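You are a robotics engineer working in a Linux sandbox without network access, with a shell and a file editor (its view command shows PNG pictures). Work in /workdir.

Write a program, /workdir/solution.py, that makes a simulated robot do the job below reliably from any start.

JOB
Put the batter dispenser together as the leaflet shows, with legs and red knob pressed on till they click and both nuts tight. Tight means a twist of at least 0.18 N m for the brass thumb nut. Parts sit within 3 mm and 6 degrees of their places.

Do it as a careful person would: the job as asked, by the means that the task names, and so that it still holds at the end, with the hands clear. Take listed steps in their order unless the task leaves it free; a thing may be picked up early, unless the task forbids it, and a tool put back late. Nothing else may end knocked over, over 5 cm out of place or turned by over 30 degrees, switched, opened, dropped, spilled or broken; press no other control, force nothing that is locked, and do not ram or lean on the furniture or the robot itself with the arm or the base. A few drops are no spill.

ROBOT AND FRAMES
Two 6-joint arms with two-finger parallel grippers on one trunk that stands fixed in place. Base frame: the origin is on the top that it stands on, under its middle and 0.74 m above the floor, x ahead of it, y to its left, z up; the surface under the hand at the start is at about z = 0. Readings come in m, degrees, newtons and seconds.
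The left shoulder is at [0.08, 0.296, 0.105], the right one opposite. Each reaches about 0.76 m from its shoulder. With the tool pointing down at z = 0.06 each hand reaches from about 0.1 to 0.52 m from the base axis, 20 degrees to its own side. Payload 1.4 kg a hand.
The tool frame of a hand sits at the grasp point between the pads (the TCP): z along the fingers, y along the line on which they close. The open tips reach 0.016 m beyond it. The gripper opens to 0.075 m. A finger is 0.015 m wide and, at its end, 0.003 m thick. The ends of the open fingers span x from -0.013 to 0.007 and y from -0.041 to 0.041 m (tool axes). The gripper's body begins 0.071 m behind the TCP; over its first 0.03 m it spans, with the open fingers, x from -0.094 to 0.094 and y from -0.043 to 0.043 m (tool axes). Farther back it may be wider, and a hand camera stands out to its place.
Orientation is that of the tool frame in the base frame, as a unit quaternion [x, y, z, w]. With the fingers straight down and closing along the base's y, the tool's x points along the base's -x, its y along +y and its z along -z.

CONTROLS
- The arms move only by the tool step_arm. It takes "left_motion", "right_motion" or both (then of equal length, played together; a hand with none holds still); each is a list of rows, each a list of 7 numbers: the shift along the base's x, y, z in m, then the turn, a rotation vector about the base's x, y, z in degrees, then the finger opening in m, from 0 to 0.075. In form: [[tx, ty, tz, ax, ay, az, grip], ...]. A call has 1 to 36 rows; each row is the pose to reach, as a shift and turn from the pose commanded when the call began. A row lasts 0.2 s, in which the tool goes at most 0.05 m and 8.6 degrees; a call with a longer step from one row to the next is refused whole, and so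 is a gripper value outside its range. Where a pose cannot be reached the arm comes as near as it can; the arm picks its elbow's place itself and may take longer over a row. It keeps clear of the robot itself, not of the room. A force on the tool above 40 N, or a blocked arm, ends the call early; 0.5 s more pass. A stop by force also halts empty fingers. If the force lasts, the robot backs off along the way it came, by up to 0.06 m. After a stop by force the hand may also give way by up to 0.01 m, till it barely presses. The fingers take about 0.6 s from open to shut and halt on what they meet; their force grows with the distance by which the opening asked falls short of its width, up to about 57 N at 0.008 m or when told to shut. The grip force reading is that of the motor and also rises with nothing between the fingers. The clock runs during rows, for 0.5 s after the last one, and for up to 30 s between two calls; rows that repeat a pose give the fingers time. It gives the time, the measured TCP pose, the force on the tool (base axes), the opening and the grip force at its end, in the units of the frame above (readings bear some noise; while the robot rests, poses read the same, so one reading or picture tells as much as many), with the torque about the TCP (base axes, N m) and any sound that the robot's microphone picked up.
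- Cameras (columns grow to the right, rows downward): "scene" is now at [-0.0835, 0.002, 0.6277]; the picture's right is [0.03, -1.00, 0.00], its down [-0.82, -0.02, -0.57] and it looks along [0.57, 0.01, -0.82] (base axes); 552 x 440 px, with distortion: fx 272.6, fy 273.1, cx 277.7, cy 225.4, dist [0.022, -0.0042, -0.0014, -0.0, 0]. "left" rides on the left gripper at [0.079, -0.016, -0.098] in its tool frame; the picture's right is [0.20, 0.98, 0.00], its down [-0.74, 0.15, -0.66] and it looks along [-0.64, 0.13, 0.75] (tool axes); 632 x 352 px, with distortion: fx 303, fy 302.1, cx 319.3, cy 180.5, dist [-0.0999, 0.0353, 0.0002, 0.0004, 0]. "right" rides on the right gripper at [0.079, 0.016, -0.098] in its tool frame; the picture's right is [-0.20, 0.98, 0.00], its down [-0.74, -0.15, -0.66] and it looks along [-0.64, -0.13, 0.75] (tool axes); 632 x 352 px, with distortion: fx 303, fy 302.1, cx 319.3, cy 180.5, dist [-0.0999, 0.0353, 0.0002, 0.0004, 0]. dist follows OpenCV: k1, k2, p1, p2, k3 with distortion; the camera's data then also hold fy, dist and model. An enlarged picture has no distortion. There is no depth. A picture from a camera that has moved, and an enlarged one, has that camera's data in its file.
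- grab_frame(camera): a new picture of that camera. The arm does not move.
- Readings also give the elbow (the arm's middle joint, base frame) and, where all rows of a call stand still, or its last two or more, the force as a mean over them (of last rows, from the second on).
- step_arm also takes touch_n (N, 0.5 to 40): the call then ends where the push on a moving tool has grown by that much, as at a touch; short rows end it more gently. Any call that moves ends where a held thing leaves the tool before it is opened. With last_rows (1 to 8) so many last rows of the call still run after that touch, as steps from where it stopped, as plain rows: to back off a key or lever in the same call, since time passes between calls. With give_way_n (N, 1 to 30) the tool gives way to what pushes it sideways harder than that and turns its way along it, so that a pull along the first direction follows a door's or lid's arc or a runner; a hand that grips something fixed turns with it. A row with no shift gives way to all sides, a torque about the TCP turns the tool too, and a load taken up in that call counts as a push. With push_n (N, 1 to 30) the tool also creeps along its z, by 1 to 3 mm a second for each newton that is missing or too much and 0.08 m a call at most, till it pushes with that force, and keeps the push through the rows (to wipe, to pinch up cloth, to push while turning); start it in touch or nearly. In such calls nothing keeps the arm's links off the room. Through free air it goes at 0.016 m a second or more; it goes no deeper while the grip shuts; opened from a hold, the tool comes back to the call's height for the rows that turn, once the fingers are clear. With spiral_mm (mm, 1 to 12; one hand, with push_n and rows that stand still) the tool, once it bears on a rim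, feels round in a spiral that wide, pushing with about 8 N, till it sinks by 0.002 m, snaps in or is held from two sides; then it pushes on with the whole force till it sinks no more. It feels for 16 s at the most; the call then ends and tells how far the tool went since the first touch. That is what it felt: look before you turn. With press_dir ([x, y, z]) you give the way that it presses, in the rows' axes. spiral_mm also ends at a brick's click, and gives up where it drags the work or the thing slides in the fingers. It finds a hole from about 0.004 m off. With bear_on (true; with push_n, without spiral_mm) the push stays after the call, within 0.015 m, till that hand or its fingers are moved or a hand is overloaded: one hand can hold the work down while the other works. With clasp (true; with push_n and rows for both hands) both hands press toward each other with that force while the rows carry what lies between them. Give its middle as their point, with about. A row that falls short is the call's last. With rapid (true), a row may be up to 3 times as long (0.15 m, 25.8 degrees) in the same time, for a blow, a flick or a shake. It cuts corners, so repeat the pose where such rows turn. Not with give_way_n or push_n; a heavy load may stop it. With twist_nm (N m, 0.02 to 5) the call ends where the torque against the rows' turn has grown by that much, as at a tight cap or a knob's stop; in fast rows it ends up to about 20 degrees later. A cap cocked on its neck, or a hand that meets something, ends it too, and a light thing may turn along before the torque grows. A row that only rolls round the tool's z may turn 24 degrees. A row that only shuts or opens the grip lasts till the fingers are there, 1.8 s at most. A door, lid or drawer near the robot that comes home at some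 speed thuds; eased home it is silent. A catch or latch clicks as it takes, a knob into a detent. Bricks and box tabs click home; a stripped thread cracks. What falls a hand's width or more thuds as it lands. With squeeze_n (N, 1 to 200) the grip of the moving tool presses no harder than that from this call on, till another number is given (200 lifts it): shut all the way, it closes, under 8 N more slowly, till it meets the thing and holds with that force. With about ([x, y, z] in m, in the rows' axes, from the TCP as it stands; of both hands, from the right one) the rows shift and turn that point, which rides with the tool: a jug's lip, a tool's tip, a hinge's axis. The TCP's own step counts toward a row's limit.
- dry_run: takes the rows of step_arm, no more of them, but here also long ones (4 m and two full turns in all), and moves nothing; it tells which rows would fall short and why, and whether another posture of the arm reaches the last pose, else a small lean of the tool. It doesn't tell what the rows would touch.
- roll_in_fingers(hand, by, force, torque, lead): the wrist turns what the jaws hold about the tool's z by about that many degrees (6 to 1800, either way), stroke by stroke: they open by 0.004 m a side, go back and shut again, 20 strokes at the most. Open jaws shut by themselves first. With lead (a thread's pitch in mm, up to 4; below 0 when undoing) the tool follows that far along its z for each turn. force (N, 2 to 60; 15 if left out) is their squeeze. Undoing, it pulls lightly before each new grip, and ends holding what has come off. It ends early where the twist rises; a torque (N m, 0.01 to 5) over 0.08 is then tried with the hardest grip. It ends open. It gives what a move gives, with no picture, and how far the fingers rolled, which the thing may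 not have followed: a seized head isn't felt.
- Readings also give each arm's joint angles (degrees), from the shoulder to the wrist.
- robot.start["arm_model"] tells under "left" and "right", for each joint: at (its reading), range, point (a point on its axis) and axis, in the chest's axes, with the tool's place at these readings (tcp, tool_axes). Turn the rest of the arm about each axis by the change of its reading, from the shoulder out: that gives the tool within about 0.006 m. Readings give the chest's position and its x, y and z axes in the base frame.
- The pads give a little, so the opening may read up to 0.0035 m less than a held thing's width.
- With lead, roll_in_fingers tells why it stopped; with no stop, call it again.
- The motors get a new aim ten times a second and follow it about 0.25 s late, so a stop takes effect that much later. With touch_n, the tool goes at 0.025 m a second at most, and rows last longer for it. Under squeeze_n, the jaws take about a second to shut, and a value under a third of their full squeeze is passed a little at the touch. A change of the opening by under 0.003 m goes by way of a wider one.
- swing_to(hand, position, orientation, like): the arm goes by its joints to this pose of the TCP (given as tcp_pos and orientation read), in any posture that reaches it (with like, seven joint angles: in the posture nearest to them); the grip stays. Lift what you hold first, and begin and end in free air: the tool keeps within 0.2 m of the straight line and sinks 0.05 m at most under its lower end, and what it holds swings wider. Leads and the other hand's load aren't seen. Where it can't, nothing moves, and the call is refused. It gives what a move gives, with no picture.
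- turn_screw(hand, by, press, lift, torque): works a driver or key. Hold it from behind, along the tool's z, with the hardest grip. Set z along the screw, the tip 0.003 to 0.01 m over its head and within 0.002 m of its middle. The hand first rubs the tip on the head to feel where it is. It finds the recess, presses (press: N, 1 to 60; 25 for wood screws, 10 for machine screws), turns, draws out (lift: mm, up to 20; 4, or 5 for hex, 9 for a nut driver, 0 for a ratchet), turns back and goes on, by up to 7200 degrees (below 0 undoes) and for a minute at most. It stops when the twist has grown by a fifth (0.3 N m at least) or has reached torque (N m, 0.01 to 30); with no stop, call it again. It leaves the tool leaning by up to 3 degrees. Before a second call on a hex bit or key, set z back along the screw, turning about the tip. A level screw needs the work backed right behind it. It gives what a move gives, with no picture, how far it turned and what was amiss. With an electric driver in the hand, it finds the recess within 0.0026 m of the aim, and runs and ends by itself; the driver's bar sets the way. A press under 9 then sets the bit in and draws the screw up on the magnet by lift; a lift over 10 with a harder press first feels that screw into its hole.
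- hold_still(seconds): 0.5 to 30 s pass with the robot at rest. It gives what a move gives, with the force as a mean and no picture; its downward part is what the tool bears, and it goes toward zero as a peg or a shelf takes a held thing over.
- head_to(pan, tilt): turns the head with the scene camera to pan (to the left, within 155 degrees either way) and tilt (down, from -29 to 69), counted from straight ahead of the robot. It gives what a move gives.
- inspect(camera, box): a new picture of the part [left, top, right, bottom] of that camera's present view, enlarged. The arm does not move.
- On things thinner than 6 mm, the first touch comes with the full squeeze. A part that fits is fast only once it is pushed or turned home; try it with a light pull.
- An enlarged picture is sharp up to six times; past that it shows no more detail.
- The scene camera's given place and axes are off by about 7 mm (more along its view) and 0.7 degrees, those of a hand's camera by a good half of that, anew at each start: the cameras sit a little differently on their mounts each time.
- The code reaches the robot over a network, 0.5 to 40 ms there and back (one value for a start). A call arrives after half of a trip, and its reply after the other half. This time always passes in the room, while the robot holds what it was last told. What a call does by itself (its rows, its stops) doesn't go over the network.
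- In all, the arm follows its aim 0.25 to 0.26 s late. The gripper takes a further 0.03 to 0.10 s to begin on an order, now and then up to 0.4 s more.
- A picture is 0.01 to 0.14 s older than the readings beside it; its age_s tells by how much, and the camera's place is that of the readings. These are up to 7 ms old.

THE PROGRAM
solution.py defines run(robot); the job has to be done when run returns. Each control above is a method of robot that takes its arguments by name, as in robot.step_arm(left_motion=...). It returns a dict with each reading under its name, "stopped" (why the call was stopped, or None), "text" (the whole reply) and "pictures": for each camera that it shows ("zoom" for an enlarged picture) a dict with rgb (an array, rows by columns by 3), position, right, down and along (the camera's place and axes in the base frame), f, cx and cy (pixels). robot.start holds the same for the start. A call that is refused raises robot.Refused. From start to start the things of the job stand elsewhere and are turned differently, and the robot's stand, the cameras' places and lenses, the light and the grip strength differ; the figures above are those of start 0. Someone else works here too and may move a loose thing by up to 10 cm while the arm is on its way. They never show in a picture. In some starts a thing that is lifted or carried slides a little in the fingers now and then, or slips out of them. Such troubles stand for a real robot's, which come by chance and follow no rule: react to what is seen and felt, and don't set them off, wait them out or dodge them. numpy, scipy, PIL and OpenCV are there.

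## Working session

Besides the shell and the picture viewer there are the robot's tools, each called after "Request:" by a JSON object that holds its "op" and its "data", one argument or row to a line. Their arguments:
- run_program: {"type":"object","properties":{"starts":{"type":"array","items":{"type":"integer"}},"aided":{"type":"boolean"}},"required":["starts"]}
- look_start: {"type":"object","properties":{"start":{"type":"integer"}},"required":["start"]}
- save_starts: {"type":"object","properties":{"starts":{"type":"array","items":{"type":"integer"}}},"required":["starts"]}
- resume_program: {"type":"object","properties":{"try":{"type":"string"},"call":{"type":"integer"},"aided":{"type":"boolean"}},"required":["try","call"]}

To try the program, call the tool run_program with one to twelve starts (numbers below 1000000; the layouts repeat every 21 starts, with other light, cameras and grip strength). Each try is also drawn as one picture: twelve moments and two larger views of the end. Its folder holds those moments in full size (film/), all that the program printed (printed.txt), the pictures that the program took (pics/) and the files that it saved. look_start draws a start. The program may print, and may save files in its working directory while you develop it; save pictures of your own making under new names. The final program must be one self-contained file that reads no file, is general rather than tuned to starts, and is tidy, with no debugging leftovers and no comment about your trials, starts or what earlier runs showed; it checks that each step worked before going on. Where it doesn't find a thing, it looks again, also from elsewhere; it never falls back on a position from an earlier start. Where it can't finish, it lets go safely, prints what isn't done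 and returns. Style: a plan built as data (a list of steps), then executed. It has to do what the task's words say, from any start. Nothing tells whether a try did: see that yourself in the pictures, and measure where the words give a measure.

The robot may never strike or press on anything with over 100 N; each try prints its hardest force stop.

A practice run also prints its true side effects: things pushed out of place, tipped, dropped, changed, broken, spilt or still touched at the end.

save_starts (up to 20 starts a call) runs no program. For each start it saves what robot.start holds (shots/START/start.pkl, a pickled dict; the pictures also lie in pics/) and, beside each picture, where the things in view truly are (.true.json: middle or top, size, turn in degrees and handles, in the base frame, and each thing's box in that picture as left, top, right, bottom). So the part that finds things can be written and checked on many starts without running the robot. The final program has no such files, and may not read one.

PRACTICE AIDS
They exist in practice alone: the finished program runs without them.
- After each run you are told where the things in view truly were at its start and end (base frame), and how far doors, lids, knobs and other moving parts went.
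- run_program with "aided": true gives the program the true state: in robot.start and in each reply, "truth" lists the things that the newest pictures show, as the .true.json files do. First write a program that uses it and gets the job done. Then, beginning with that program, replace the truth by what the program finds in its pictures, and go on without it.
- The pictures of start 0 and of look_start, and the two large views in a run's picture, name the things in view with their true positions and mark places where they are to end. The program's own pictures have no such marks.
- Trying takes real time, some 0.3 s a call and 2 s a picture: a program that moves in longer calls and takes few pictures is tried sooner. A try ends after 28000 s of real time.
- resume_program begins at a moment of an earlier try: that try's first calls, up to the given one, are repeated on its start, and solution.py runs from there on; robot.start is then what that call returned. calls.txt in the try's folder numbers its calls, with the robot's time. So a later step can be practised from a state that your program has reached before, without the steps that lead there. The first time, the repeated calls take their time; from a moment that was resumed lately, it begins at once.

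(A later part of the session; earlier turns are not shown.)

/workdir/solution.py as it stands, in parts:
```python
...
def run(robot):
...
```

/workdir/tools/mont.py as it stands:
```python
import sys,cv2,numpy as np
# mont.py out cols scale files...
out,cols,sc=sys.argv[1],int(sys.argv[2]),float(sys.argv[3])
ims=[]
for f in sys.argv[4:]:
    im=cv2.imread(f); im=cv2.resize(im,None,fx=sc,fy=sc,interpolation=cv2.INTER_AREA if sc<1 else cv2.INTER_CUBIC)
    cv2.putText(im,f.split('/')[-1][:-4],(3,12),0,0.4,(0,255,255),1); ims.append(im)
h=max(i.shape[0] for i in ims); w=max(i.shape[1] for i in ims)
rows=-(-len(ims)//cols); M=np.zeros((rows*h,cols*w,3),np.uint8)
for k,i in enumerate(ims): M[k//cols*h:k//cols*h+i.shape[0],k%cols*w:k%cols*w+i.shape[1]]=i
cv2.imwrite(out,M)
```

View /workdir/v/a.png

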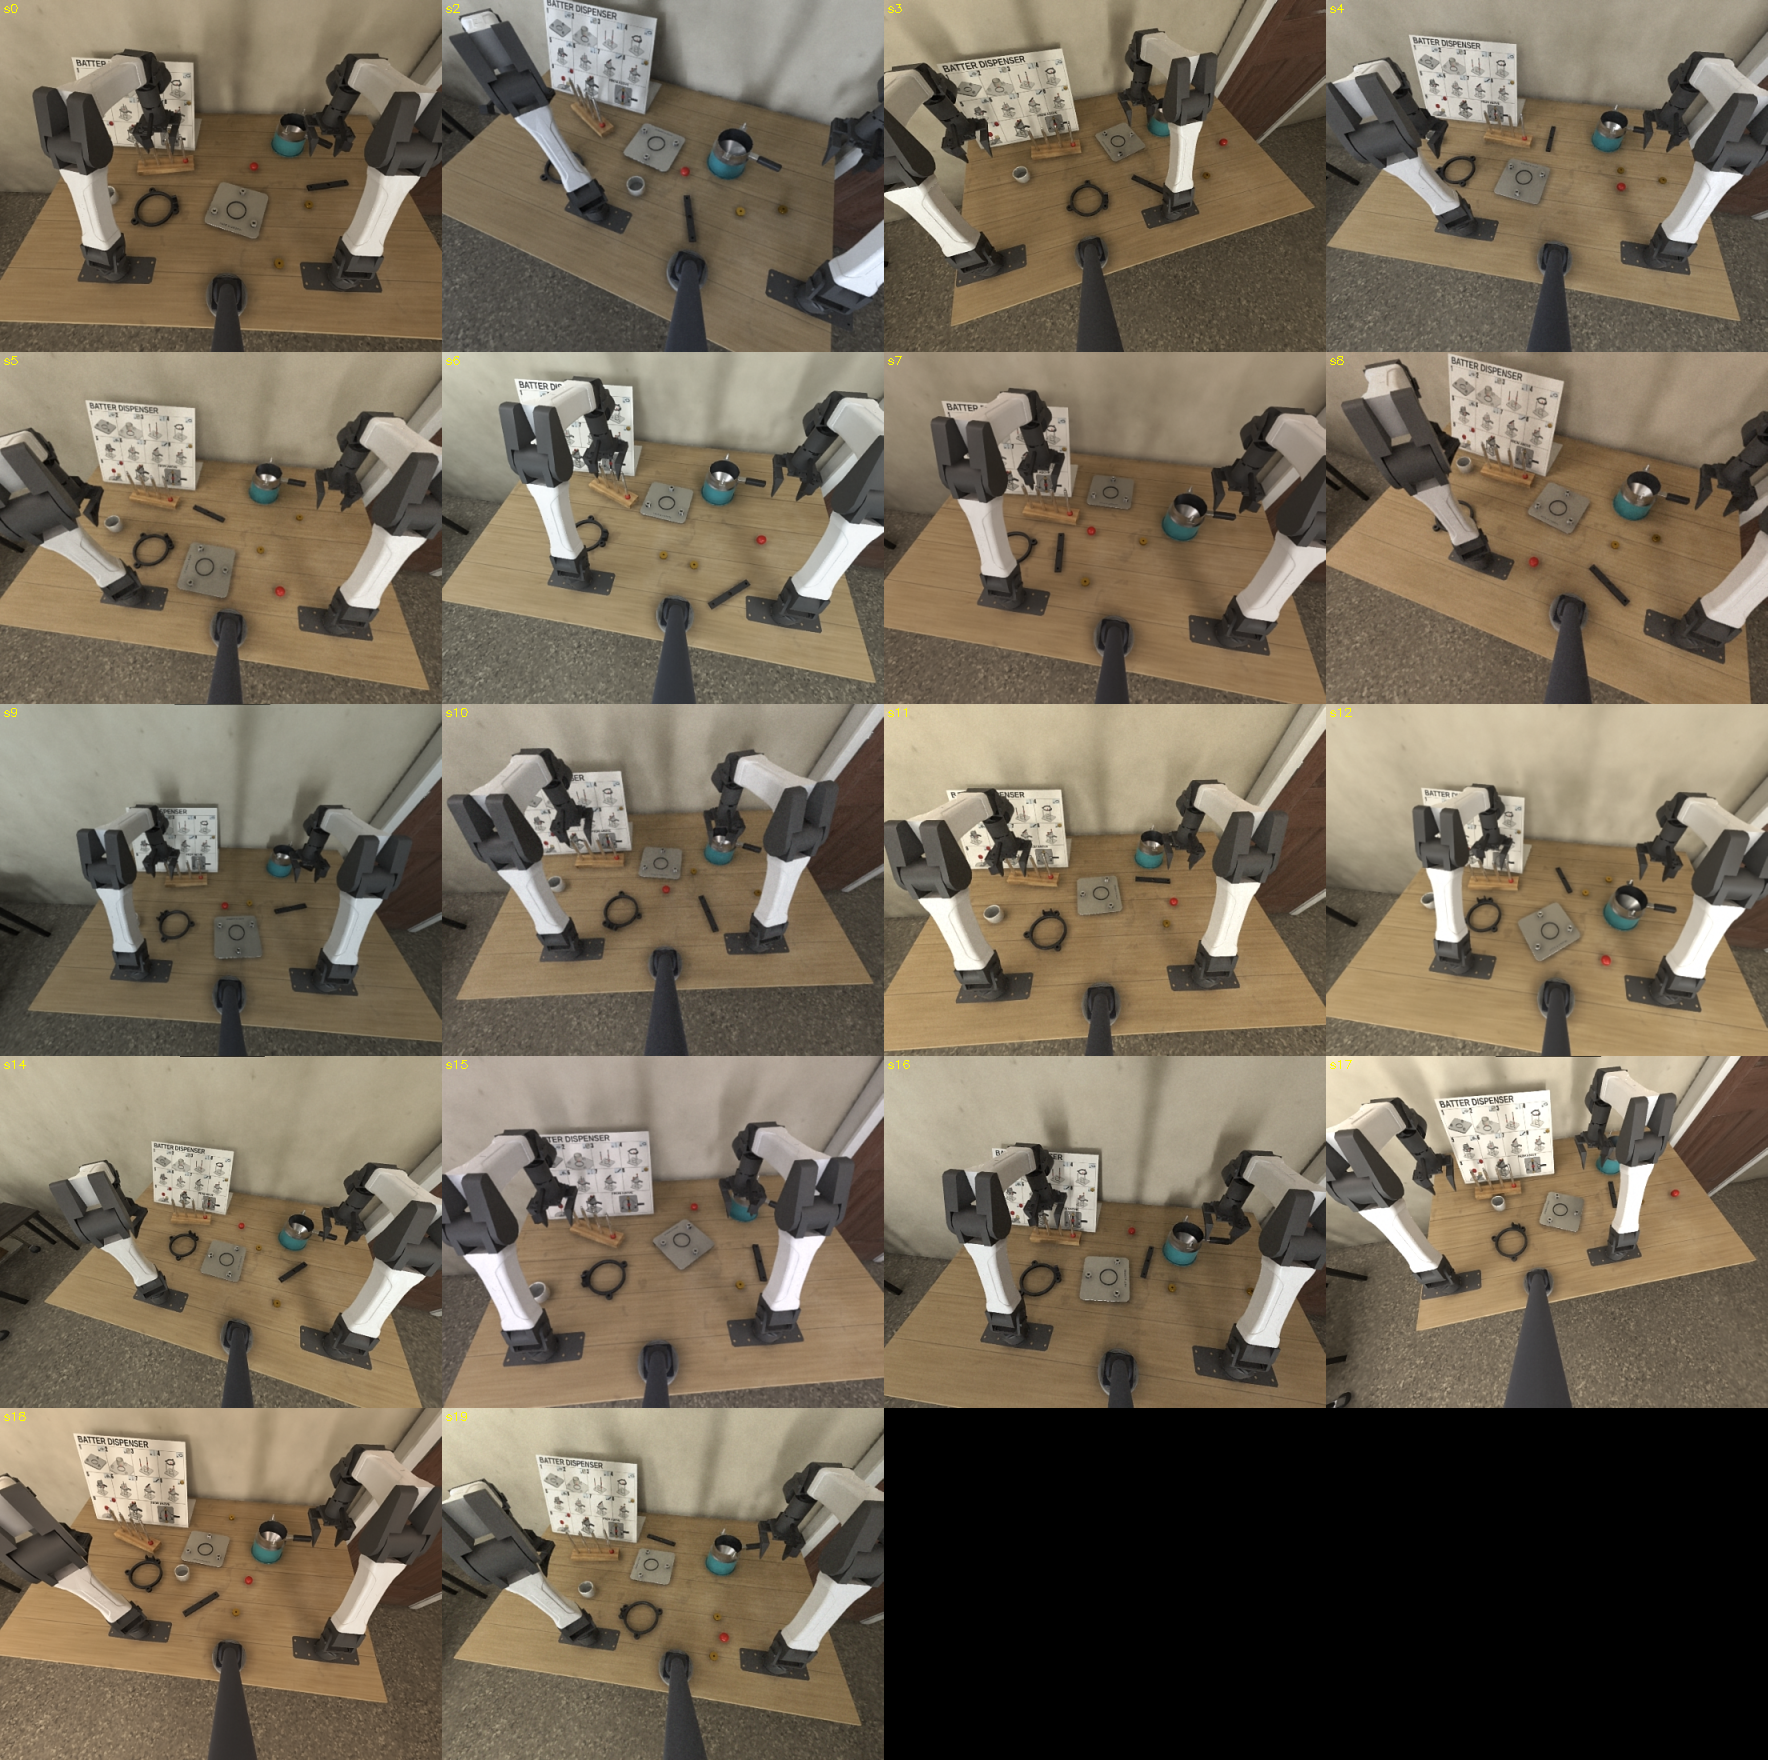

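```bash
mkdir -p /workdir/dev && cd /workdir
cat > dev/k.py <<'E'
import numpy as np, cv2
from scipy.spatial.transform import Rotation as Rot
def rx(a):
    c,s=np.cos(np.radians(a)),np.sin(np.radians(a)); return np.array([[1,0,0],[0,c,-s],[0,s,c]])
def ry(a):
    c,s=np.cos(np.radians(a)),np.sin(np.radians(a)); return np.array([[c,0,s],[0,1,0],[-s,0,c]])
def rz(a):
    c,s=np.cos(np.radians(a)),np.sin(np.radians(a)); return np.array([[c,-s,0],[s,c,0],[0,0,1]])
def pose(p=(0,0,0),R=np.eye(3)):
    T=np.eye(4); T[:3,:3]=R; T[:3,3]=p; return T
def inv(T): return pose(-T[:3,:3].T@T[:3,3],T[:3,:3].T)
def rv(R): return np.degrees(Rot.from_matrix(R).as_rotvec())
def vr(v): return Rot.from_rotvec(np.radians(v)).as_matrix()
SIDE={'left':1,'right':-1}
def fk(side,q,joints=False):
    az,a,b,c,d,e=q
    R=rz(az); p1=np.array([0.06,0.3*side,0.105])+R@[0.02,0,0]
    p2=p1+R@ry(a)@[0,0,0.264]; p3=p2+R@ry(a+b)@[-0.06,0,0.245]
    R=R@ry(a+b+c); p4=p3+R@[0,0,0.074]; R=R@rx(d)@rz(e)
    T=pose(p4+R@[0.044,0,0.1663],R)
    return (T,[p1,p2,p3,p4]) if joints else T
def fromread(side,j): return np.array([-side*j[0],j[1],j[3],j[4],-side*(j[5]-90),-side*j[6]])
def toread(side,q): return [-side*q[0],q[1],0,q[2],q[3],90-side*q[4],-side*q[5]]
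def ik(side,T):
    R=T[:3,:3]; w=T[:3,3]-R@[0.044,0,0.1663]-[0.06,0.3*side,0.105]
    az=np.degrees(np.arctan2(w[1],w[0])); M=rz(-az)@R
    s=np.degrees(np.arctan2(M[0,2],M[2,2]))%360; d=-np.degrees(np.arcsin(M[1,2])); e=np.degrees(np.arctan2(M[1,0],M[1,1]))
    r=np.hypot(w[0],w[1])-0.02-0.074*np.sin(np.radians(s)); z=w[2]-0.074*np.cos(np.radians(s))
    L=np.hypot(.06,.245); c=(r*r+z*z-.264**2-L*L)/(2*.264*L)
    if abs(c)>1: return None
    g=np.arccos(c); a=np.degrees(np.arctan2(r,z)-np.arctan2(L*np.sin(g),.264+L*c)); b=np.degrees(g+np.arctan2(.06,.245))
    return np.array([az,a,b,s-a-b,d,e])
LO=np.array([-140,-88,20,-88,-88,-118]); HI=np.array([140,118,175,88,88,118])
def margin(side,T):
    q=ik(side,T); return -99 if q is None else min((q-LO).min(),(HI-q).min())
def tool(p,az,tilt,roll=0): return pose(p,rz(az)@ry(180-tilt)@rz(roll))
def read(r,h): return pose(r[h+'_tcp_pos'],Rot.from_quat(r[h+'_orientation']).as_matrix())
E
python3 - <<'E'
import sys; sys.path.insert(0,'dev')
from k import *
import pickle
d=pickle.load(open('shots/1/start.pkl','rb'))
for h in SIDE:
    q=fromread(SIDE[h],d[h+'_joint angles']); T=fk(SIDE[h],q); R=read(d,h); print(T[:3,3]-R[:3,3],rv(T[:3,:3].T@R[:3,:3]),ik(SIDE[h],R)-q)
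    p=d['pictures'][h]; C=pose(p['position'],np.array([p['right'],p['down'],p['along']]).T); print(np.round(inv(T)@C,4))
# range of yaw strokes about vertical for a nut at z=.21
for tilt in (20,30,45,60,75,90):
    s=''
    for r in (0.2,.25,.3,.35,.4,.45,.5,.55,.6):
        ok=[a for a in range(0,180,2) if margin(1,tool([0.06+r,0.3,0.215],a,tilt))>2]
        s+=f" r{r}:{(ok[0],ok[-1]) if ok else '-'}"
    print(tilt,s)
print('table z=.02')
for tilt in (0,15,30,45):
    s=''
    for r in (.15,0.2,.25,.3,.35,.4,.45,.5,.55,.6,.65):
        ok=[a for a in range(0,180,2) if margin(1,tool([0.06+r,0.3,0.02],a,tilt))>2]
        s+=f" r{r}:{(ok[0],ok[-1]) if ok else '-'}"
    print(tilt,s)
E
```

```text
[ 0.00012548 -0.00022472 -0.00031896] [-0.07323816 -0.01684549  0.00096298] [ 0.02289351 -0.0457839  -0.0249042   0.0114879  -0.04637763  0.02429274]
[[ 0.2027 -0.7377 -0.644   0.0794]
 [ 0.9792  0.1536  0.1322 -0.0165]
 [ 0.0014 -0.6574  0.7535 -0.0984]
 [ 0.      0.      0.      1.    ]]
[-1.09033365e-04 -3.48150261e-04 -6.65689211e-05] [-0.05208463  0.00268647 -0.10491037] [ 0.04094245  0.03139948 -0.06063168  0.03135081 -0.05324475 -0.06399665]
[[-0.2023 -0.7375 -0.6442  0.0794]
 [ 0.9794 -0.1516 -0.134   0.0165]
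 [ 0.0011 -0.6581  0.7529 -0.0972]
 [ 0.      0.      0.      1.    ]]
20  r0.2:(0, 42) r0.25:(0, 52) r0.3:(0, 54) r0.35:(0, 46) r0.4:(0, 26) r0.45:- r0.5:- r0.55:- r0.6:-
30  r0.2:(0, 52) r0.25:(0, 60) r0.3:(0, 64) r0.35:(0, 62) r0.4:(0, 56) r0.45:(0, 42) r0.5:- r0.55:- r0.6:-
45  r0.2:(0, 52) r0.25:(0, 62) r0.3:(0, 66) r0.35:(0, 68) r0.4:(0, 66) r0.45:(0, 62) r0.5:(0, 50) r0.55:(0, 26) r0.6:-
60  r0.2:(0, 48) r0.25:(0, 60) r0.3:(0, 66) r0.35:(0, 68) r0.4:(0, 68) r0.45:(0, 68) r0.5:(0, 64) r0.55:(0, 52) r0.6:(0, 38)
75  r0.2:(0, 40) r0.25:(0, 54) r0.3:(0, 62) r0.35:(0, 66) r0.4:(0, 68) r0.45:(0, 68) r0.5:(0, 68) r0.55:(0, 64) r0.6:(0, 56)
90  r0.2:(10, 28) r0.25:(0, 44) r0.3:(0, 52) r0.35:(0, 56) r0.4:(0, 60) r0.45:(0, 64) r0.5:(0, 66) r0.55:(0, 68) r0.6:(0, 68)
table z=.02
0  r0.15:(0, 130) r0.2:(0, 126) r0.25:(0, 124) r0.3:(0, 122) r0.35:(0, 122) r0.4:(0, 120) r0.45:(0, 120) r0.5:(84, 120) r0.55:- r0.6:- r0.65:-
15  r0.15:(0, 114) r0.2:(0, 114) r0.25:(0, 114) r0.3:(0, 114) r0.35:(0, 114) r0.4:(0, 114) r0.45:(0, 114) r0.5:(0, 94) r0.55:- r0.6:- r0.65:-
30  r0.15:(0, 96) r0.2:(0, 100) r0.25:(0, 102) r0.3:(0, 104) r0.35:(0, 106) r0.4:(0, 106) r0.45:(0, 106) r0.5:(0, 88) r0.55:(0, 60) r0.6:- r0.65:-
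45  r0.15:(0, 76) r0.2:(0, 84) r0.25:(0, 88) r0.3:(0, 92) r0.35:(0, 94) r0.4:(0, 96) r0.45:(0, 94) r0.5:(0, 84) r0.55:(0, 70) r0.6:(0, 52) r0.65:(0, 20)
```

```bash
cd /workdir && cat > dev/x.py <<'E'
import pickle
from k import *
class X:
    def __init__(s,robot): s.robot=robot; s.r=robot.start; s.log=[]; s.grip={'left':.075,'right':.075}
    def T(s,h): return read(s.r,h)
    def go(s,h,T,grip=None,step=0.03,ang=7,via=None,**kw):
        if grip is not None: s.grip[h]=grip
        for _ in range(4):
            A=s.T(h); dp=T[:3,3]-A[:3,3]; dr=rv(T[:3,:3]@A[:3,:3].T)
            n=int(max(np.linalg.norm(dp)/step,np.linalg.norm(dr)/ang))+1
            rows=[[*map(float,dp*i/n),*map(float,dr*i/n),s.grip[h]] for i in range(1,n+1)]
            if n<36: rows.append(rows[-1])
            s.r=s.robot.step_arm(**{h+'_motion':rows[:36]},**kw)
            if n<=36 or s.r['stopped']: break
        s.note(); return s.r
    def note(s):
        known=('stopped','text','time_s','pictures','truth','head pan, tilt','chest position','chest axes')
        ex={k:v for k,v in s.r.items() if k not in known and not k.startswith(('left_','right_')) and 'joints allow' not in k}
        if ex or s.r['stopped']: print('   note',s.r['stopped'],ex)
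    def swing(s,h,T):
        q=ik(SIDE[h],T)
        s.r=s.robot.swing_to(hand=h,position=[float(v) for v in T[:3,3]],orientation=[float(v) for v in Rot.from_matrix(T[:3,:3]).as_quat()],like=[float(v) for v in toread(SIDE[h],q)]); s.note()
    def snap(s,cam,box=None,tag=''):
        if box is None: box=[0,0,552,440] if cam=='scene' else [0,0,632,352]
        r=s.robot.inspect(camera=cam,box=[int(b) for b in box]); p=r['pictures']['zoom']
        s.log.append(dict(cam=cam,tag=tag,pic=p,read={k:v for k,v in s.r.items() if k not in('pictures','text')},truth=r.get('truth'))); return p
    def save(s): pickle.dump(s.log,open('log.pkl','wb'))
CAM={'left':np.array([.0794,-.0165,-.098]),'right':np.array([.0794,.0165,-.098])}
def look(h,P,az,tilt,D,roll=0,ang=28):
    R=rz(az)@ry(180-tilt)@rz(roll); d=np.array([-np.sin(np.radians(ang)),0.1*SIDE[h],np.cos(np.radians(ang))])
    return pose(np.array(P)-R@(CAM[h]+D*d),R)
E
cat > solution.py <<'E'
import sys; sys.path.insert(0,'/workdir/dev')
from x import *
def run(robot):
    x=X(robot); P=[0.27,0.07,0.01]; rng=np.random.default_rng(0)
    x.swing('left',tool([.3,.35,.28],0,45)); x.swing('right',tool([.3,-.35,.28],0,45))
    x.snap('scene',tag='all')
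    for h in ('left','right'):
        sd=SIDE[h]; n=0; az0=np.degrees(np.arctan2(P[1]-.3*sd,P[0]-.06))
        while n<16:
            T=look(h,P,az0+rng.uniform(-80,80),rng.uniform(-20,45),rng.uniform(.24,.38),roll=rng.uniform(-30,30))
            if margin(sd,T)<3 or T[2,3]<.07 or T[0,3]<0.12 or (T@[*CAM[h],1])[0]<0.1 or (T@[*CAM[h],1])[2]<0.12: continue
            n+=1; x.swing(h,T); x.r=robot.hold_still(seconds=.5); x.snap(h,[130,0,500,206],tag='base')
            if n%5==0:
                for k in range(3):
                    T2=T.copy(); T2[:3,:3]=vr(rng.normal(size=3)*2)@T[:3,:3]; T2[:3,3]+=rng.normal(size=3)*.004
                    x.go(h,T2); x.snap(h,[130,0,500,206],tag='base')
        x.swing(h,tool([.3,.35*sd,.28],0,45))
    x.save()
E
```

```text
(no output)
```

Request:
{"op": "run_program", "data": {
  "starts": [16,37],
  "aided": true
}}

```text
start 16: the program ran to its end; ended at 93 s after 137 calls; force stops 0; side effects: none; picture: runs/005_start16/film.png
truly, at the start (base frame, m): dispenser base middle [0.272, 0.068, 0.012], turned 4.0 degrees; drip cup middle [0.344, 0.543, 0.018], turned -35.0 degrees; carrier ring middle [0.246, 0.305, 0.014], turned -60.0 degrees; batter funnel middle [0.421, -0.244, 0.07], turned -90.0 degrees; valve plunger middle [0.433, 0.221, 0.078], turned -88.0 degrees; guide bar middle [0.361, -0.078, 0.005], turned 167.0 degrees; dispenser leg middle [0.428, 0.365, 0.075], turned -88.0 degrees; dispenser leg middle [0.43, 0.317, 0.075], turned -88.0 degrees; dispenser leg middle [0.431, 0.269, 0.075], turned -88.0 degrees; brass thumb nut middle [0.26, -0.158, 0.007], turned -146.0 degrees; brass thumb nut middle [0.281, -0.413, 0.007], turned 140.0 degrees; red plunger knob middle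 [0.501, -0.012, 0.013], turned 92.0 degrees; drying block middle [0.431, 0.293, 0.011], turned -88.0 degrees; funnel rest middle [0.421, -0.199, 0.038], turned -80.0 degrees; dispenser leaflet middle [0.579, 0.35, 0.133], turned -90.0 degrees
truly, at the end (base frame, m): dispenser base middle [0.272, 0.068, 0.012], turned 4.0 degrees; drip cup middle [0.344, 0.543, 0.018], turned -35.0 degrees; carrier ring middle [0.246, 0.305, 0.014], turned -60.0 degrees; batter funnel middle [0.421, -0.244, 0.07], turned -90.0 degrees; valve plunger middle [0.433, 0.221, 0.078], turned -88.0 degrees; guide bar middle [0.361, -0.078, 0.005], turned 167.0 degrees; dispenser leg middle [0.428, 0.365, 0.075], turned -88.0 degrees; dispenser leg middle [0.43, 0.317, 0.075], turned -88.0 degrees; dispenser leg middle [0.431, 0.269, 0.075], turned -88.0 degrees; brass thumb nut middle [0.26, -0.158, 0.007], turned -146.0 degrees; brass thumb nut middle [0.281, -0.413, 0.007], turned 140.0 degrees; red plunger knob middle [0.501, -0.012, 0.013], turned 92.0 degrees; funnel rest middle [0.421, -0.199, 0.038], turned -80.0 degrees; drying block middle [0.431, 0.293, 0.011], turned -88.0 degrees; dispenser leaflet middle [0.579, 0.35, 0.133], turned -90.0 degrees

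start 37: the program ran to its end; ended at 93 s after 137 calls; force stops 0; side effects: none; picture: runs/005_start37/film.png
truly, at the start (base frame, m): dispenser base middle [0.272, 0.068, 0.012], turned 4.0 degrees; drip cup middle [0.344, 0.543, 0.018], turned -35.0 degrees; carrier ring middle [0.246, 0.305, 0.014], turned -60.0 degrees; batter funnel middle [0.421, -0.244, 0.07], turned -90.0 degrees; valve plunger middle [0.433, 0.221, 0.078], turned -88.0 degrees; guide bar middle [0.361, -0.078, 0.005], turned 167.0 degrees; dispenser leg middle [0.428, 0.365, 0.075], turned -88.0 degrees; dispenser leg middle [0.43, 0.317, 0.075], turned -88.0 degrees; dispenser leg middle [0.431, 0.269, 0.075], turned -88.0 degrees; brass thumb nut middle [0.26, -0.158, 0.007], turned -146.0 degrees; brass thumb nut middle [0.281, -0.413, 0.007], turned 140.0 degrees; red plunger knob middle [0.501, -0.012, 0.013], turned 92.0 degrees; drying block middle [0.431, 0.293, 0.011], turned -88.0 degrees; funnel rest middle [0.421, -0.199, 0.038], turned -80.0 degrees; dispenser leaflet middle [0.579, 0.35, 0.133], turned -90.0 degrees
truly, at the end (base frame, m): dispenser base middle [0.272, 0.068, 0.012], turned 4.0 degrees; drip cup middle [0.344, 0.543, 0.018], turned -35.0 degrees; carrier ring middle [0.246, 0.305, 0.014], turned -60.0 degrees; batter funnel middle [0.421, -0.244, 0.07], turned -90.0 degrees; valve plunger middle [0.433, 0.221, 0.078], turned -88.0 degrees; guide bar middle [0.361, -0.078, 0.005], turned 167.0 degrees; dispenser leg middle [0.428, 0.365, 0.075], turned -88.0 degrees; dispenser leg middle [0.43, 0.317, 0.075], turned -88.0 degrees; dispenser leg middle [0.431, 0.269, 0.075], turned -88.0 degrees; brass thumb nut middle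 [0.26, -0.158, 0.007], turned -146.0 degrees; brass thumb nut middle [0.281, -0.413, 0.007], turned 140.0 degrees; red plunger knob middle [0.501, -0.012, 0.013], turned 92.0 degrees; funnel rest middle [0.421, -0.199, 0.038], turned -80.0 degrees; drying block middle [0.431, 0.293, 0.011], turned -88.0 degrees; dispenser leaflet middle [0.579, 0.35, 0.133], turned -90.0 degrees
```

```bash
cd /workdir; ls runs; d=$(ls -d runs/*start16 | tail -1); cat $d/printed.txt; tail -1 $d/calls.txt; python3 tools/mont.py v/a.png 5 0.55 $(ls $d/pics/*zoom.png | head -25)
```

```text
002_start1
003_start1
004_start1
005_start16
005_start37
137 92.7 s swing_to
```

View /workdir/v/a.png

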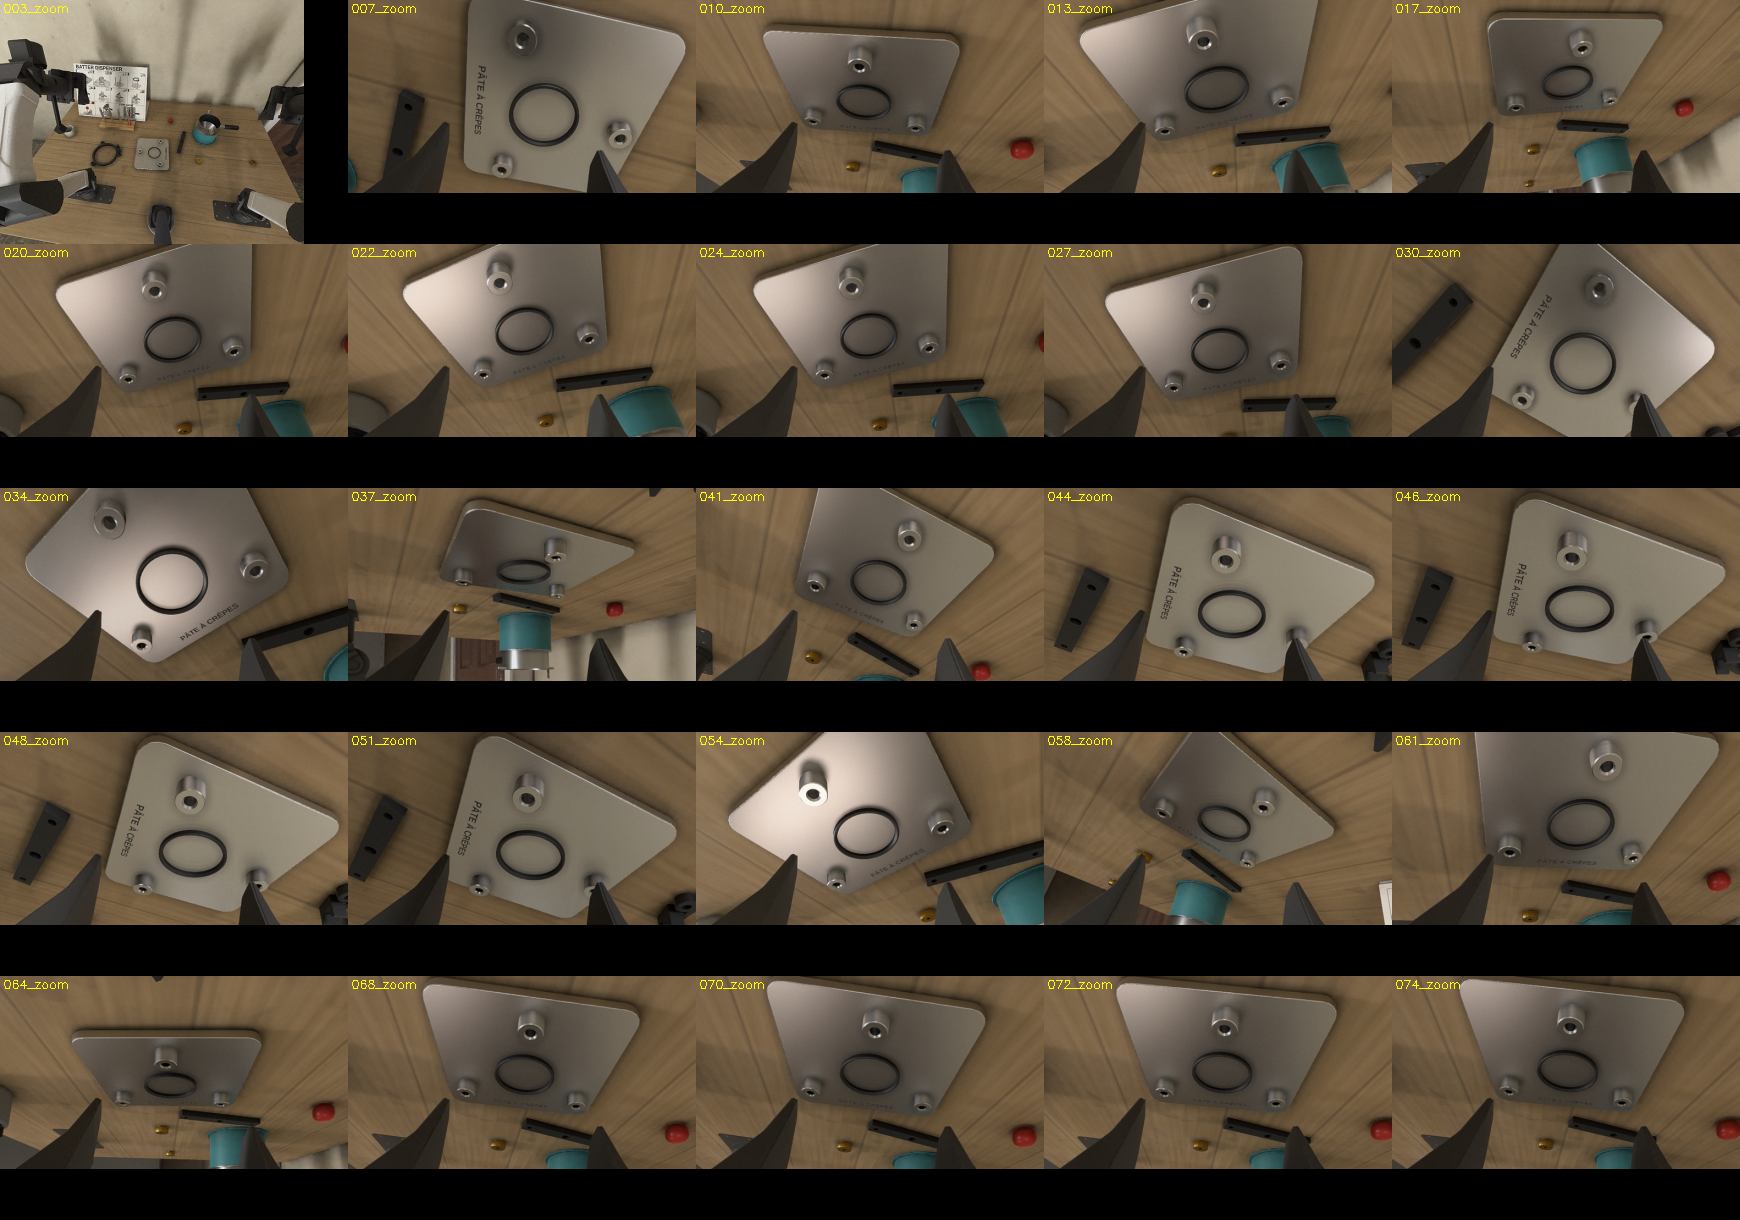

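```bash
cd /workdir && cat > dev/vis.py <<'E'
from k import *
from scipy.spatial import ConvexHull
def unit(v):
    v=np.asarray(v,float); return v/(np.linalg.norm(v,axis=-1,keepdims=True)+1e-12)
def apply(T,P): return np.asarray(P)@T[:3,:3].T+T[:3,3]

class Turned:
    """Solid of revolution about z; profile [(r,z)] mm runs out along the bottom, up, and in along the top."""
    def __init__(s,profile,at=(0,0),dark=False,w=1.0,crease=0.6,frame=None):
        s.p=np.array(profile,float)/1e3; s.T=pose([at[0]/1e3,at[1]/1e3,0]) if frame is None else frame; s.dark=dark; s.w=w; s.crease=crease
        d=np.roll(s.p,-1,0)-s.p; s.len=np.linalg.norm(d,axis=1); s.n=unit(np.c_[d[:,1],-d[:,0]])
    def edges(s,eye,step):
        e=apply(inv(s.T),eye); out=[]
        for i,(r,z) in enumerate(s.p):
            a,b=s.n[i-1],s.n[i]; r1,z1=s.p[(i+1)%len(s.p)]
            if r>1e-5:
                n=max(16,int(6.283*r/step)); t=np.arange(n)*6.283185/n; u=np.c_[np.cos(t),np.sin(t),0*t]; P=u*r+[0,0,z]
                Na,Nb=u*a[0]+[0,0,a[1]],u*b[0]+[0,0,b[1]]; fa,fb=((e-P)*Na).sum(1)>0,((e-P)*Nb).sum(1)>0
                sharp=a@b<.8; convex=a[0]*b[1]-a[1]*b[0]>0
                w=np.where(fa!=fb,1.0*convex,(fa&fb)*sharp*s.crease*(1 if convex else .5))
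                out.append((P,np.c_[-u[:,1],u[:,0],0*t],unit(Na+Nb),w,fa!=fb))
            if b[0]>.05 and r+r1>1e-5:
                c=(b[0]*r-b[1]*(e[2]-z))/(b[0]*np.hypot(e[0],e[1])+1e-12)
                if abs(c)<1:
                    n=int(s.len[i]/step)+1; k=((np.arange(n)+.5)/n)[:,None]
                    for t in np.arctan2(e[1],e[0])+np.array([1,-1])*np.arccos(c):
                        u=np.array([np.cos(t),np.sin(t),0]); A,B=u*r+[0,0,z],u*r1+[0,0,z1]; one=np.ones((n,1))
                        out.append((A+k*(B-A),one*unit(B-A),one*(u*b[0]+[0,0,b[1]]),one[:,0],one[:,0]>0))
        P,D,N,w,c=map(np.concatenate,zip(*out)); R=s.T[:3,:3].T
        return apply(s.T,P),D@R,N@R,w*s.w,c*s.dark
    def hides(s,P,eye):
        I=inv(s.T); P=apply(I,P); d=apply(I,eye)-P; hit=np.zeros(len(P),bool)
        with np.errstate(all='ignore'):
            for (r0,z0),(r1,z1) in zip(s.p,np.roll(s.p,-1,0)):
                if r0+r1<1e-6: continue
                if abs(z1-z0)<1e-6:
                    t=(z0-P[:,2])/d[:,2]; r=np.hypot(P[:,0]+t*d[:,0],P[:,1]+t*d[:,1])
                    hit|=(t>0)&(t<1)&(r>min(r0,r1))&(r<max(r0,r1)); continue
                k=(r1-r0)/(z1-z0); m=r0+k*(P[:,2]-z0); n=k*d[:,2]
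                a=d[:,0]**2+d[:,1]**2-n*n; b=P[:,0]*d[:,0]+P[:,1]*d[:,1]-m*n; root=np.sqrt(b*b-a*(P[:,0]**2+P[:,1]**2-m*m))
                for t in ((-b+root)/a,(-b-root)/a):
                    z=P[:,2]+t*d[:,2]; hit|=(t>0)&(t<1)&(z>min(z0,z1))&(z<max(z0,z1))
        return hit

class Hull:
    """Convex solid round the given corners (mm)."""
    def __init__(s,corners,dark=False,w=1.0,crease=0.6):
        V=np.array(corners,float)/1e3; h=ConvexHull(V); s.dark=dark; s.w=w; s.crease=crease; s.V=V
        s.eq=np.unique(np.round(h.equations,6),axis=0); N=h.equations[:,:3]
        s.e=[(V[np.delete(h.simplices[i],k)],N[i],N[j]) for i in range(len(N)) for k,j in enumerate(h.neighbors[i]) if j>i and N[i]@N[j]<.9999]
    def edges(s,eye,step):
        out=[]
        for (A,B),a,b in s.e:
            fa,fb=(eye-A)@a>0,(eye-A)@b>0; w=1.0 if fa!=fb else fa*(a@b<.8)*s.crease
            n=int(np.linalg.norm(B-A)/step)+1; k=((np.arange(n)+.5)/n)[:,None]; one=np.ones((n,1))
            out.append((A+k*(B-A),one*unit(B-A),one*unit(a+b),one[:,0]*w*s.w,one[:,0]*(fa!=fb)*s.dark))
        return tuple(map(np.concatenate,zip(*out)))
    def hides(s,P,eye):
        a=P@s.eq[:,:3].T+s.eq[:,3]; d=(eye-P)@s.eq[:,:3].T; t=-a/np.where(abs(d)<1e-12,1e-12,d)
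        return np.maximum(np.where(d<-1e-12,t,-9).max(1),0)<np.minimum(np.where(d>=-1e-12,t,9).min(1),1)
def box(x,y,z,**k): return Hull([(a,b,c) for a in x for b in y for c in z],**k)
def slab(hx,hy,r,z,**k):
    return Hull([((hx-r)*np.sign(np.cos(np.radians(q+45)))+r*np.cos(np.radians(q+a)),(hy-r)*np.sign(np.sin(np.radians(q+45)))+r*np.sin(np.radians(q+a)),h) for q in (0,90,180,270) for a in range(0,91,15) for h in z],**k)

class View:
    def __init__(s,p):
        s.rgb=p['rgb']; s.f,s.c=p['f'],np.array([p['cx'],p['cy']]); s.h,s.w=s.rgb.shape[:2]
        u,_,vt=np.linalg.svd(np.array([p['right'],p['down'],p['along']]).T); s.T=pose(p['position'],u@vt)
        g=np.log(cv2.GaussianBlur(s.rgb.astype(np.float32),(0,0),.9)+25); col=cv2.GaussianBlur(g,(0,0),.8)
        F=np.dstack([g@np.float32([.3,.5,.2]),1.5*(col[...,0]-col[...,2]),1.5*(col[...,0]+col[...,2]-2*col[...,1])])
        s.gx,s.gy=cv2.Sobel(F,-1,1,0,scale=1/8),cv2.Sobel(F,-1,0,1,scale=1/8)
    def px(s,P): return P[...,:2]/P[...,2:]*s.f+s.c
    def ray(s,uv): uv=np.asarray(uv,float); return np.concatenate([(uv-s.c)/s.f,np.ones(uv.shape[:-1]+(1,))],-1)

def outline(view,model,T,others=(),gap=5,hide=True):
    """Visible edge points of a model at pose T (camera frame)."""
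    eye=inv(T)[:3,3]; step=max(gap*np.linalg.norm(eye)/view.f,4e-4)
    P,D,N,w,pol=map(np.concatenate,zip(*[m.edges(eye,step) for m in model if m.w>0]))
    C=apply(T,P); uv=view.px(C); ok=(w>0)&(C[:,2]>.02)&(uv>3).all(1)&(uv<[view.w-4,view.h-4]).all(1)
    P,D,N,w,pol=P[ok],D[ok],N[ok],w[ok],pol[ok]; Q=P+2e-4*N; ok=np.ones(len(P),bool)
    for m in model: ok[ok]=~m.hides(Q[ok],eye)
    for mod,To in others:
        I=inv(To); Qo=apply(I@T,Q)
        for m in mod: ok[ok]=~m.hides(Qo[ok],I[:3,3])
    return P[ok],D[ok],N[ok],w[ok],pol[ok]
def project(view,E,T):
    P,D,N=apply(T,E[0]),E[1]@T[:3,:3].T,E[2]@T[:3,:3].T; uv=view.px(P)
    t=unit(view.px(P+1e-4*D)-uv); n=np.c_[t[:,1],-t[:,0]]
    return uv,n*np.where(((view.px(P+1e-4*N)-uv)*n).sum(1)<0,-1,1)[:,None]
G0=.012
def match(view,uv,n,pol,reach):
    """Offset along each normal to the likeliest edge, and how clear that edge is (0..1)."""
    k=np.arange(-reach-1,reach+1.01,.5); S=(uv[:,None]+k[:,None]*n[:,None]).astype(np.float32)
    gx,gy=(cv2.remap(g,S[...,0],S[...,1],cv2.INTER_LINEAR) for g in (view.gx,view.gy))
    a=gx*n[:,None,:1]+gy*n[:,None,1:]; b=gy*n[:,None,:1]-gx*n[:,None,1:]
    A,B=(a*a).sum(2),(b*b).sum(2); m=np.sqrt(A); q=np.clip((A-3*B)/(A+B+G0**2),0,1)*np.where(pol[:,None]*a[...,0]<0,.1,1)
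    peak=(m[:,1:-1]>=m[:,:-2])&(m[:,1:-1]>m[:,2:])
    sc=peak*(q*m**.35*np.exp(-.5*(k/reach)**2))[:,1:-1]; j=sc.argmax(1)+1; i=np.arange(len(uv))
    l,c,r=m[i,j-1],m[i,j],m[i,j+1]
    return k[j]+np.clip(.25*(l-r)/(l-2*c+r-1e-9),-.25,.25),q[i,j]*(sc.max(1)>0)
def shifts(view,uv,n,w,pol,reach,blur=1.5,sub=2):
    """Score of the outline for every shift in the picture up to reach pixels."""
    key=(blur,sub)
    if not hasattr(view,'maps'): view.maps={}
    if key not in view.maps:
        gx,gy=view.gx,view.gy; xx,yy,xy=(gx*gx).sum(2),(gy*gy).sum(2),(gx*gy).sum(2); t=xx+yy+(1.5*G0)**2; rt=np.sqrt(t)
        view.maps[key]=cv2.GaussianBlur(np.dstack([(xx-yy)/t,2*xy/t,gx[...,0]/rt,gy[...,0]/rt]),(0,0),blur)[::sub,::sub]
    r=int(reach/sub)+1; M=cv2.copyMakeBorder(view.maps[key],r,r+1,r,r+1,cv2.BORDER_CONSTANT); S=np.zeros((2*r+1,2*r+1),np.float32)
    C=(np.c_[n[:,0]**2-n[:,1]**2,2*n[:,0]*n[:,1],n*pol[:,None]]*(w/(1+.5*abs(pol)))[:,None]).astype(np.float32)
    for (u,v),c in zip(np.round(uv/sub).astype(int),C): S+=M[v:v+2*r+1,u:u+2*r+1]@c
    return S/(w.sum()+1e-9),r
def twist(x): return pose(x[:3],Rot.from_rotvec(x[3:]).as_matrix())
def untwist(T): return np.r_[T[:3,3],Rot.from_matrix(T[:3,:3]).as_rotvec()]
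def jac(view,E,T,n):
    P=apply(T,E[0]); g=np.c_[n,-(n*P[:,:2]).sum(1)/P[:,2]]*view.f/P[:,2:]@T[:3,:3]
    return np.c_[g,np.cross(E[0],g)]
def refine(view,model,T,T0,info,others=(),reaches=(8,6,4,3,2,2)):
    for reach in reaches:
        E=outline(view,model,T,others)
        if len(E[0])<12: return T,0,info
        uv,n=project(view,E,T); d,q=match(view,uv,n,E[4],reach); J=jac(view,E,T,n); x=np.zeros(6); e=untwist(inv(T0)@T)
        for sc in (reach,reach/2,reach/4,reach/4):
            w=q*E[3]/(1+((d-J@x)/sc)**2)**2/(4*max(sc,.7)**2); H=J.T@(J*w[:,None])+info
            x=np.linalg.solve(H,J.T@(w*d)-info@e)
        T=T@twist(x)
    return T,(E[3]*q*np.exp(-.5*(d-J@x)**2)).sum()/E[3].sum(),H
def locate(view,model,T0,sig,others=(),reach=.02,turns=(0,),keep=3,back=None):
    info=np.diag(1/np.r_[np.array(sig[:3])/1e3,np.radians(sig[3:])]**2); cands=[]
    for a in turns:
        T=T0@pose(R=rz(a)); E=outline(view,model,T,others,gap=7)
        if len(E[0])<12: continue
        uv,n=project(view,E,T); c=apply(T,E[0]).mean(0); S,r=shifts(view,uv,n,E[3],E[4],reach*view.f/c[2],blur=2)
        pk=np.argwhere(S>=cv2.dilate(S,np.ones((7,7),np.uint8)))
        for v,u in sorted(pk,key=lambda p:-S[p[0],p[1]])[:keep]:
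            to=c+np.array([u-r,v-r,0])*2*c[2]/view.f; cands.append((S[v,u],pose(R=Rot.from_rotvec(np.cross(unit(c),unit(to))).as_matrix())@T,T))
    cands.sort(key=lambda c:-c[0]); res=[refine(view,model,T,Tp,info,others) for s,T,Tp in cands[:keep]]
    return max(res,key=lambda r:r[1]) if res else (T0,0,info)
def draw(view,items,others=(),sc=1):
    im=cv2.resize(view.rgb[...,::-1].copy(),None,fx=sc,fy=sc,interpolation=cv2.INTER_CUBIC)
    for model,T in items:
        E=outline(view,model,T,others)
        if not len(E[0]): continue
        uv,n=project(view,E,T); d,q=match(view,uv,n,E[4],2)
        for p,a,b in zip((uv+.5)*sc-.5,d,q):
            x,y=int(round(p[0])),int(round(p[1])); im[y:y+1+(sc<1.5),x:x+1+(sc<1.5)]=(0,255,0) if b>.3 and abs(a)<1.2 else (0,0,255)
    return im
def mont(ims,cols,out,sc=1):
    ims=[cv2.resize(i,None,fx=sc,fy=sc,interpolation=cv2.INTER_AREA) for i in ims]
    h=max(i.shape[0] for i in ims); w=max(i.shape[1] for i in ims); M=np.zeros((-(-len(ims)//cols)*h,cols*w,3),np.uint8)
    for k,i in enumerate(ims): M[k//cols*h:k//cols*h+i.shape[0],k%cols*w:k%cols*w+i.shape[1]]=i
    cv2.imwrite(out,M)
def loadpic(f):
    import json; p=json.load(open(f+'.json')); p['rgb']=cv2.imread(f+'.png')[...,::-1].copy(); return p
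def onplane(view,uv,z,T=None):
    T=view.T if T is None else T; d=view.ray(uv)@T[:3,:3].T; return T[:3,3]+d*((z-T[2,3])/d[...,2:])
E
python3 - <<'E'
import sys; sys.path.insert(0,'dev')
from vis import *
np.set_printoptions(precision=1,suppress=True)
v=View(loadpic('runs/003_start1/pics/006_zoom'))
c=onplane(v,[257.5,231],.012); print(c*1e3)
L=lambda uv,z:(onplane(v,uv,z)-c)@rz(-91)*1e3
for uv in ([279.5,107],[113,246],[385,284]): p=L(uv,.024); print(p,np.hypot(*p[:2]),np.degrees(np.arctan2(p[1],p[0])))
for uv in ([191,231],[324,231],[200,231],[91,246],[135,246],[102,246],[123,246],[300,95],[445,215],[85,205],[240,360]): print(uv,L(uv,.012 if uv[1]==231 else .024 if uv[1]==246 else .01))
v=View(loadpic('runs/003_start1/pics/007_zoom'))
c=onplane(v,[269,233],.012); print(c*1e3)
L=lambda uv,z:(onplane(v,uv,z)-c)@rz(-78)*1e3
for uv in ([292.5,95],[110,297],[417.5,280]): p=L(uv,.016); print(p,np.hypot(*p[:2]),np.degrees(np.arctan2(p[1],p[0])))
E
```

```text
[417.3  51.   12. ]
[ 0.3 69.8 12. ] 69.78443009761328 89.76472037774572
[-63.9 -30.1  12. ] 70.68942256978605 -154.7685188141406
[ 63.  -30.8  12. ] 70.11047366336712 -26.101690227770405
[191, 231] [-31.3  -5.4   0. ]
[324, 231] [31.3  5.4  0. ]
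[200, 231] [-27.   -4.7   0. ]
[91, 246] [-74.  -31.9  12. ]
[135, 246] [-53.9 -28.4  12. ]
[102, 246] [-69. -31.  12.]
[123, 246] [-59.4 -29.3  12. ]
[300, 95] [ 8.3 93.1 -2. ]
[445, 215] [87.4 26.8 -2. ]
[85, 205] [-84.8   3.5  -2. ]
[240, 360] [  2.9 -74.3  -2. ]
[244.3 302.5  12. ]
[ 3.2 69.2  4. ] 69.2681680186319 87.33704192949237
[-60.2 -29.9   4. ] 67.24444740463157 -153.59945451519445
[ 65.6 -29.    4. ] 71.66366347097248 -23.833070759889154
```

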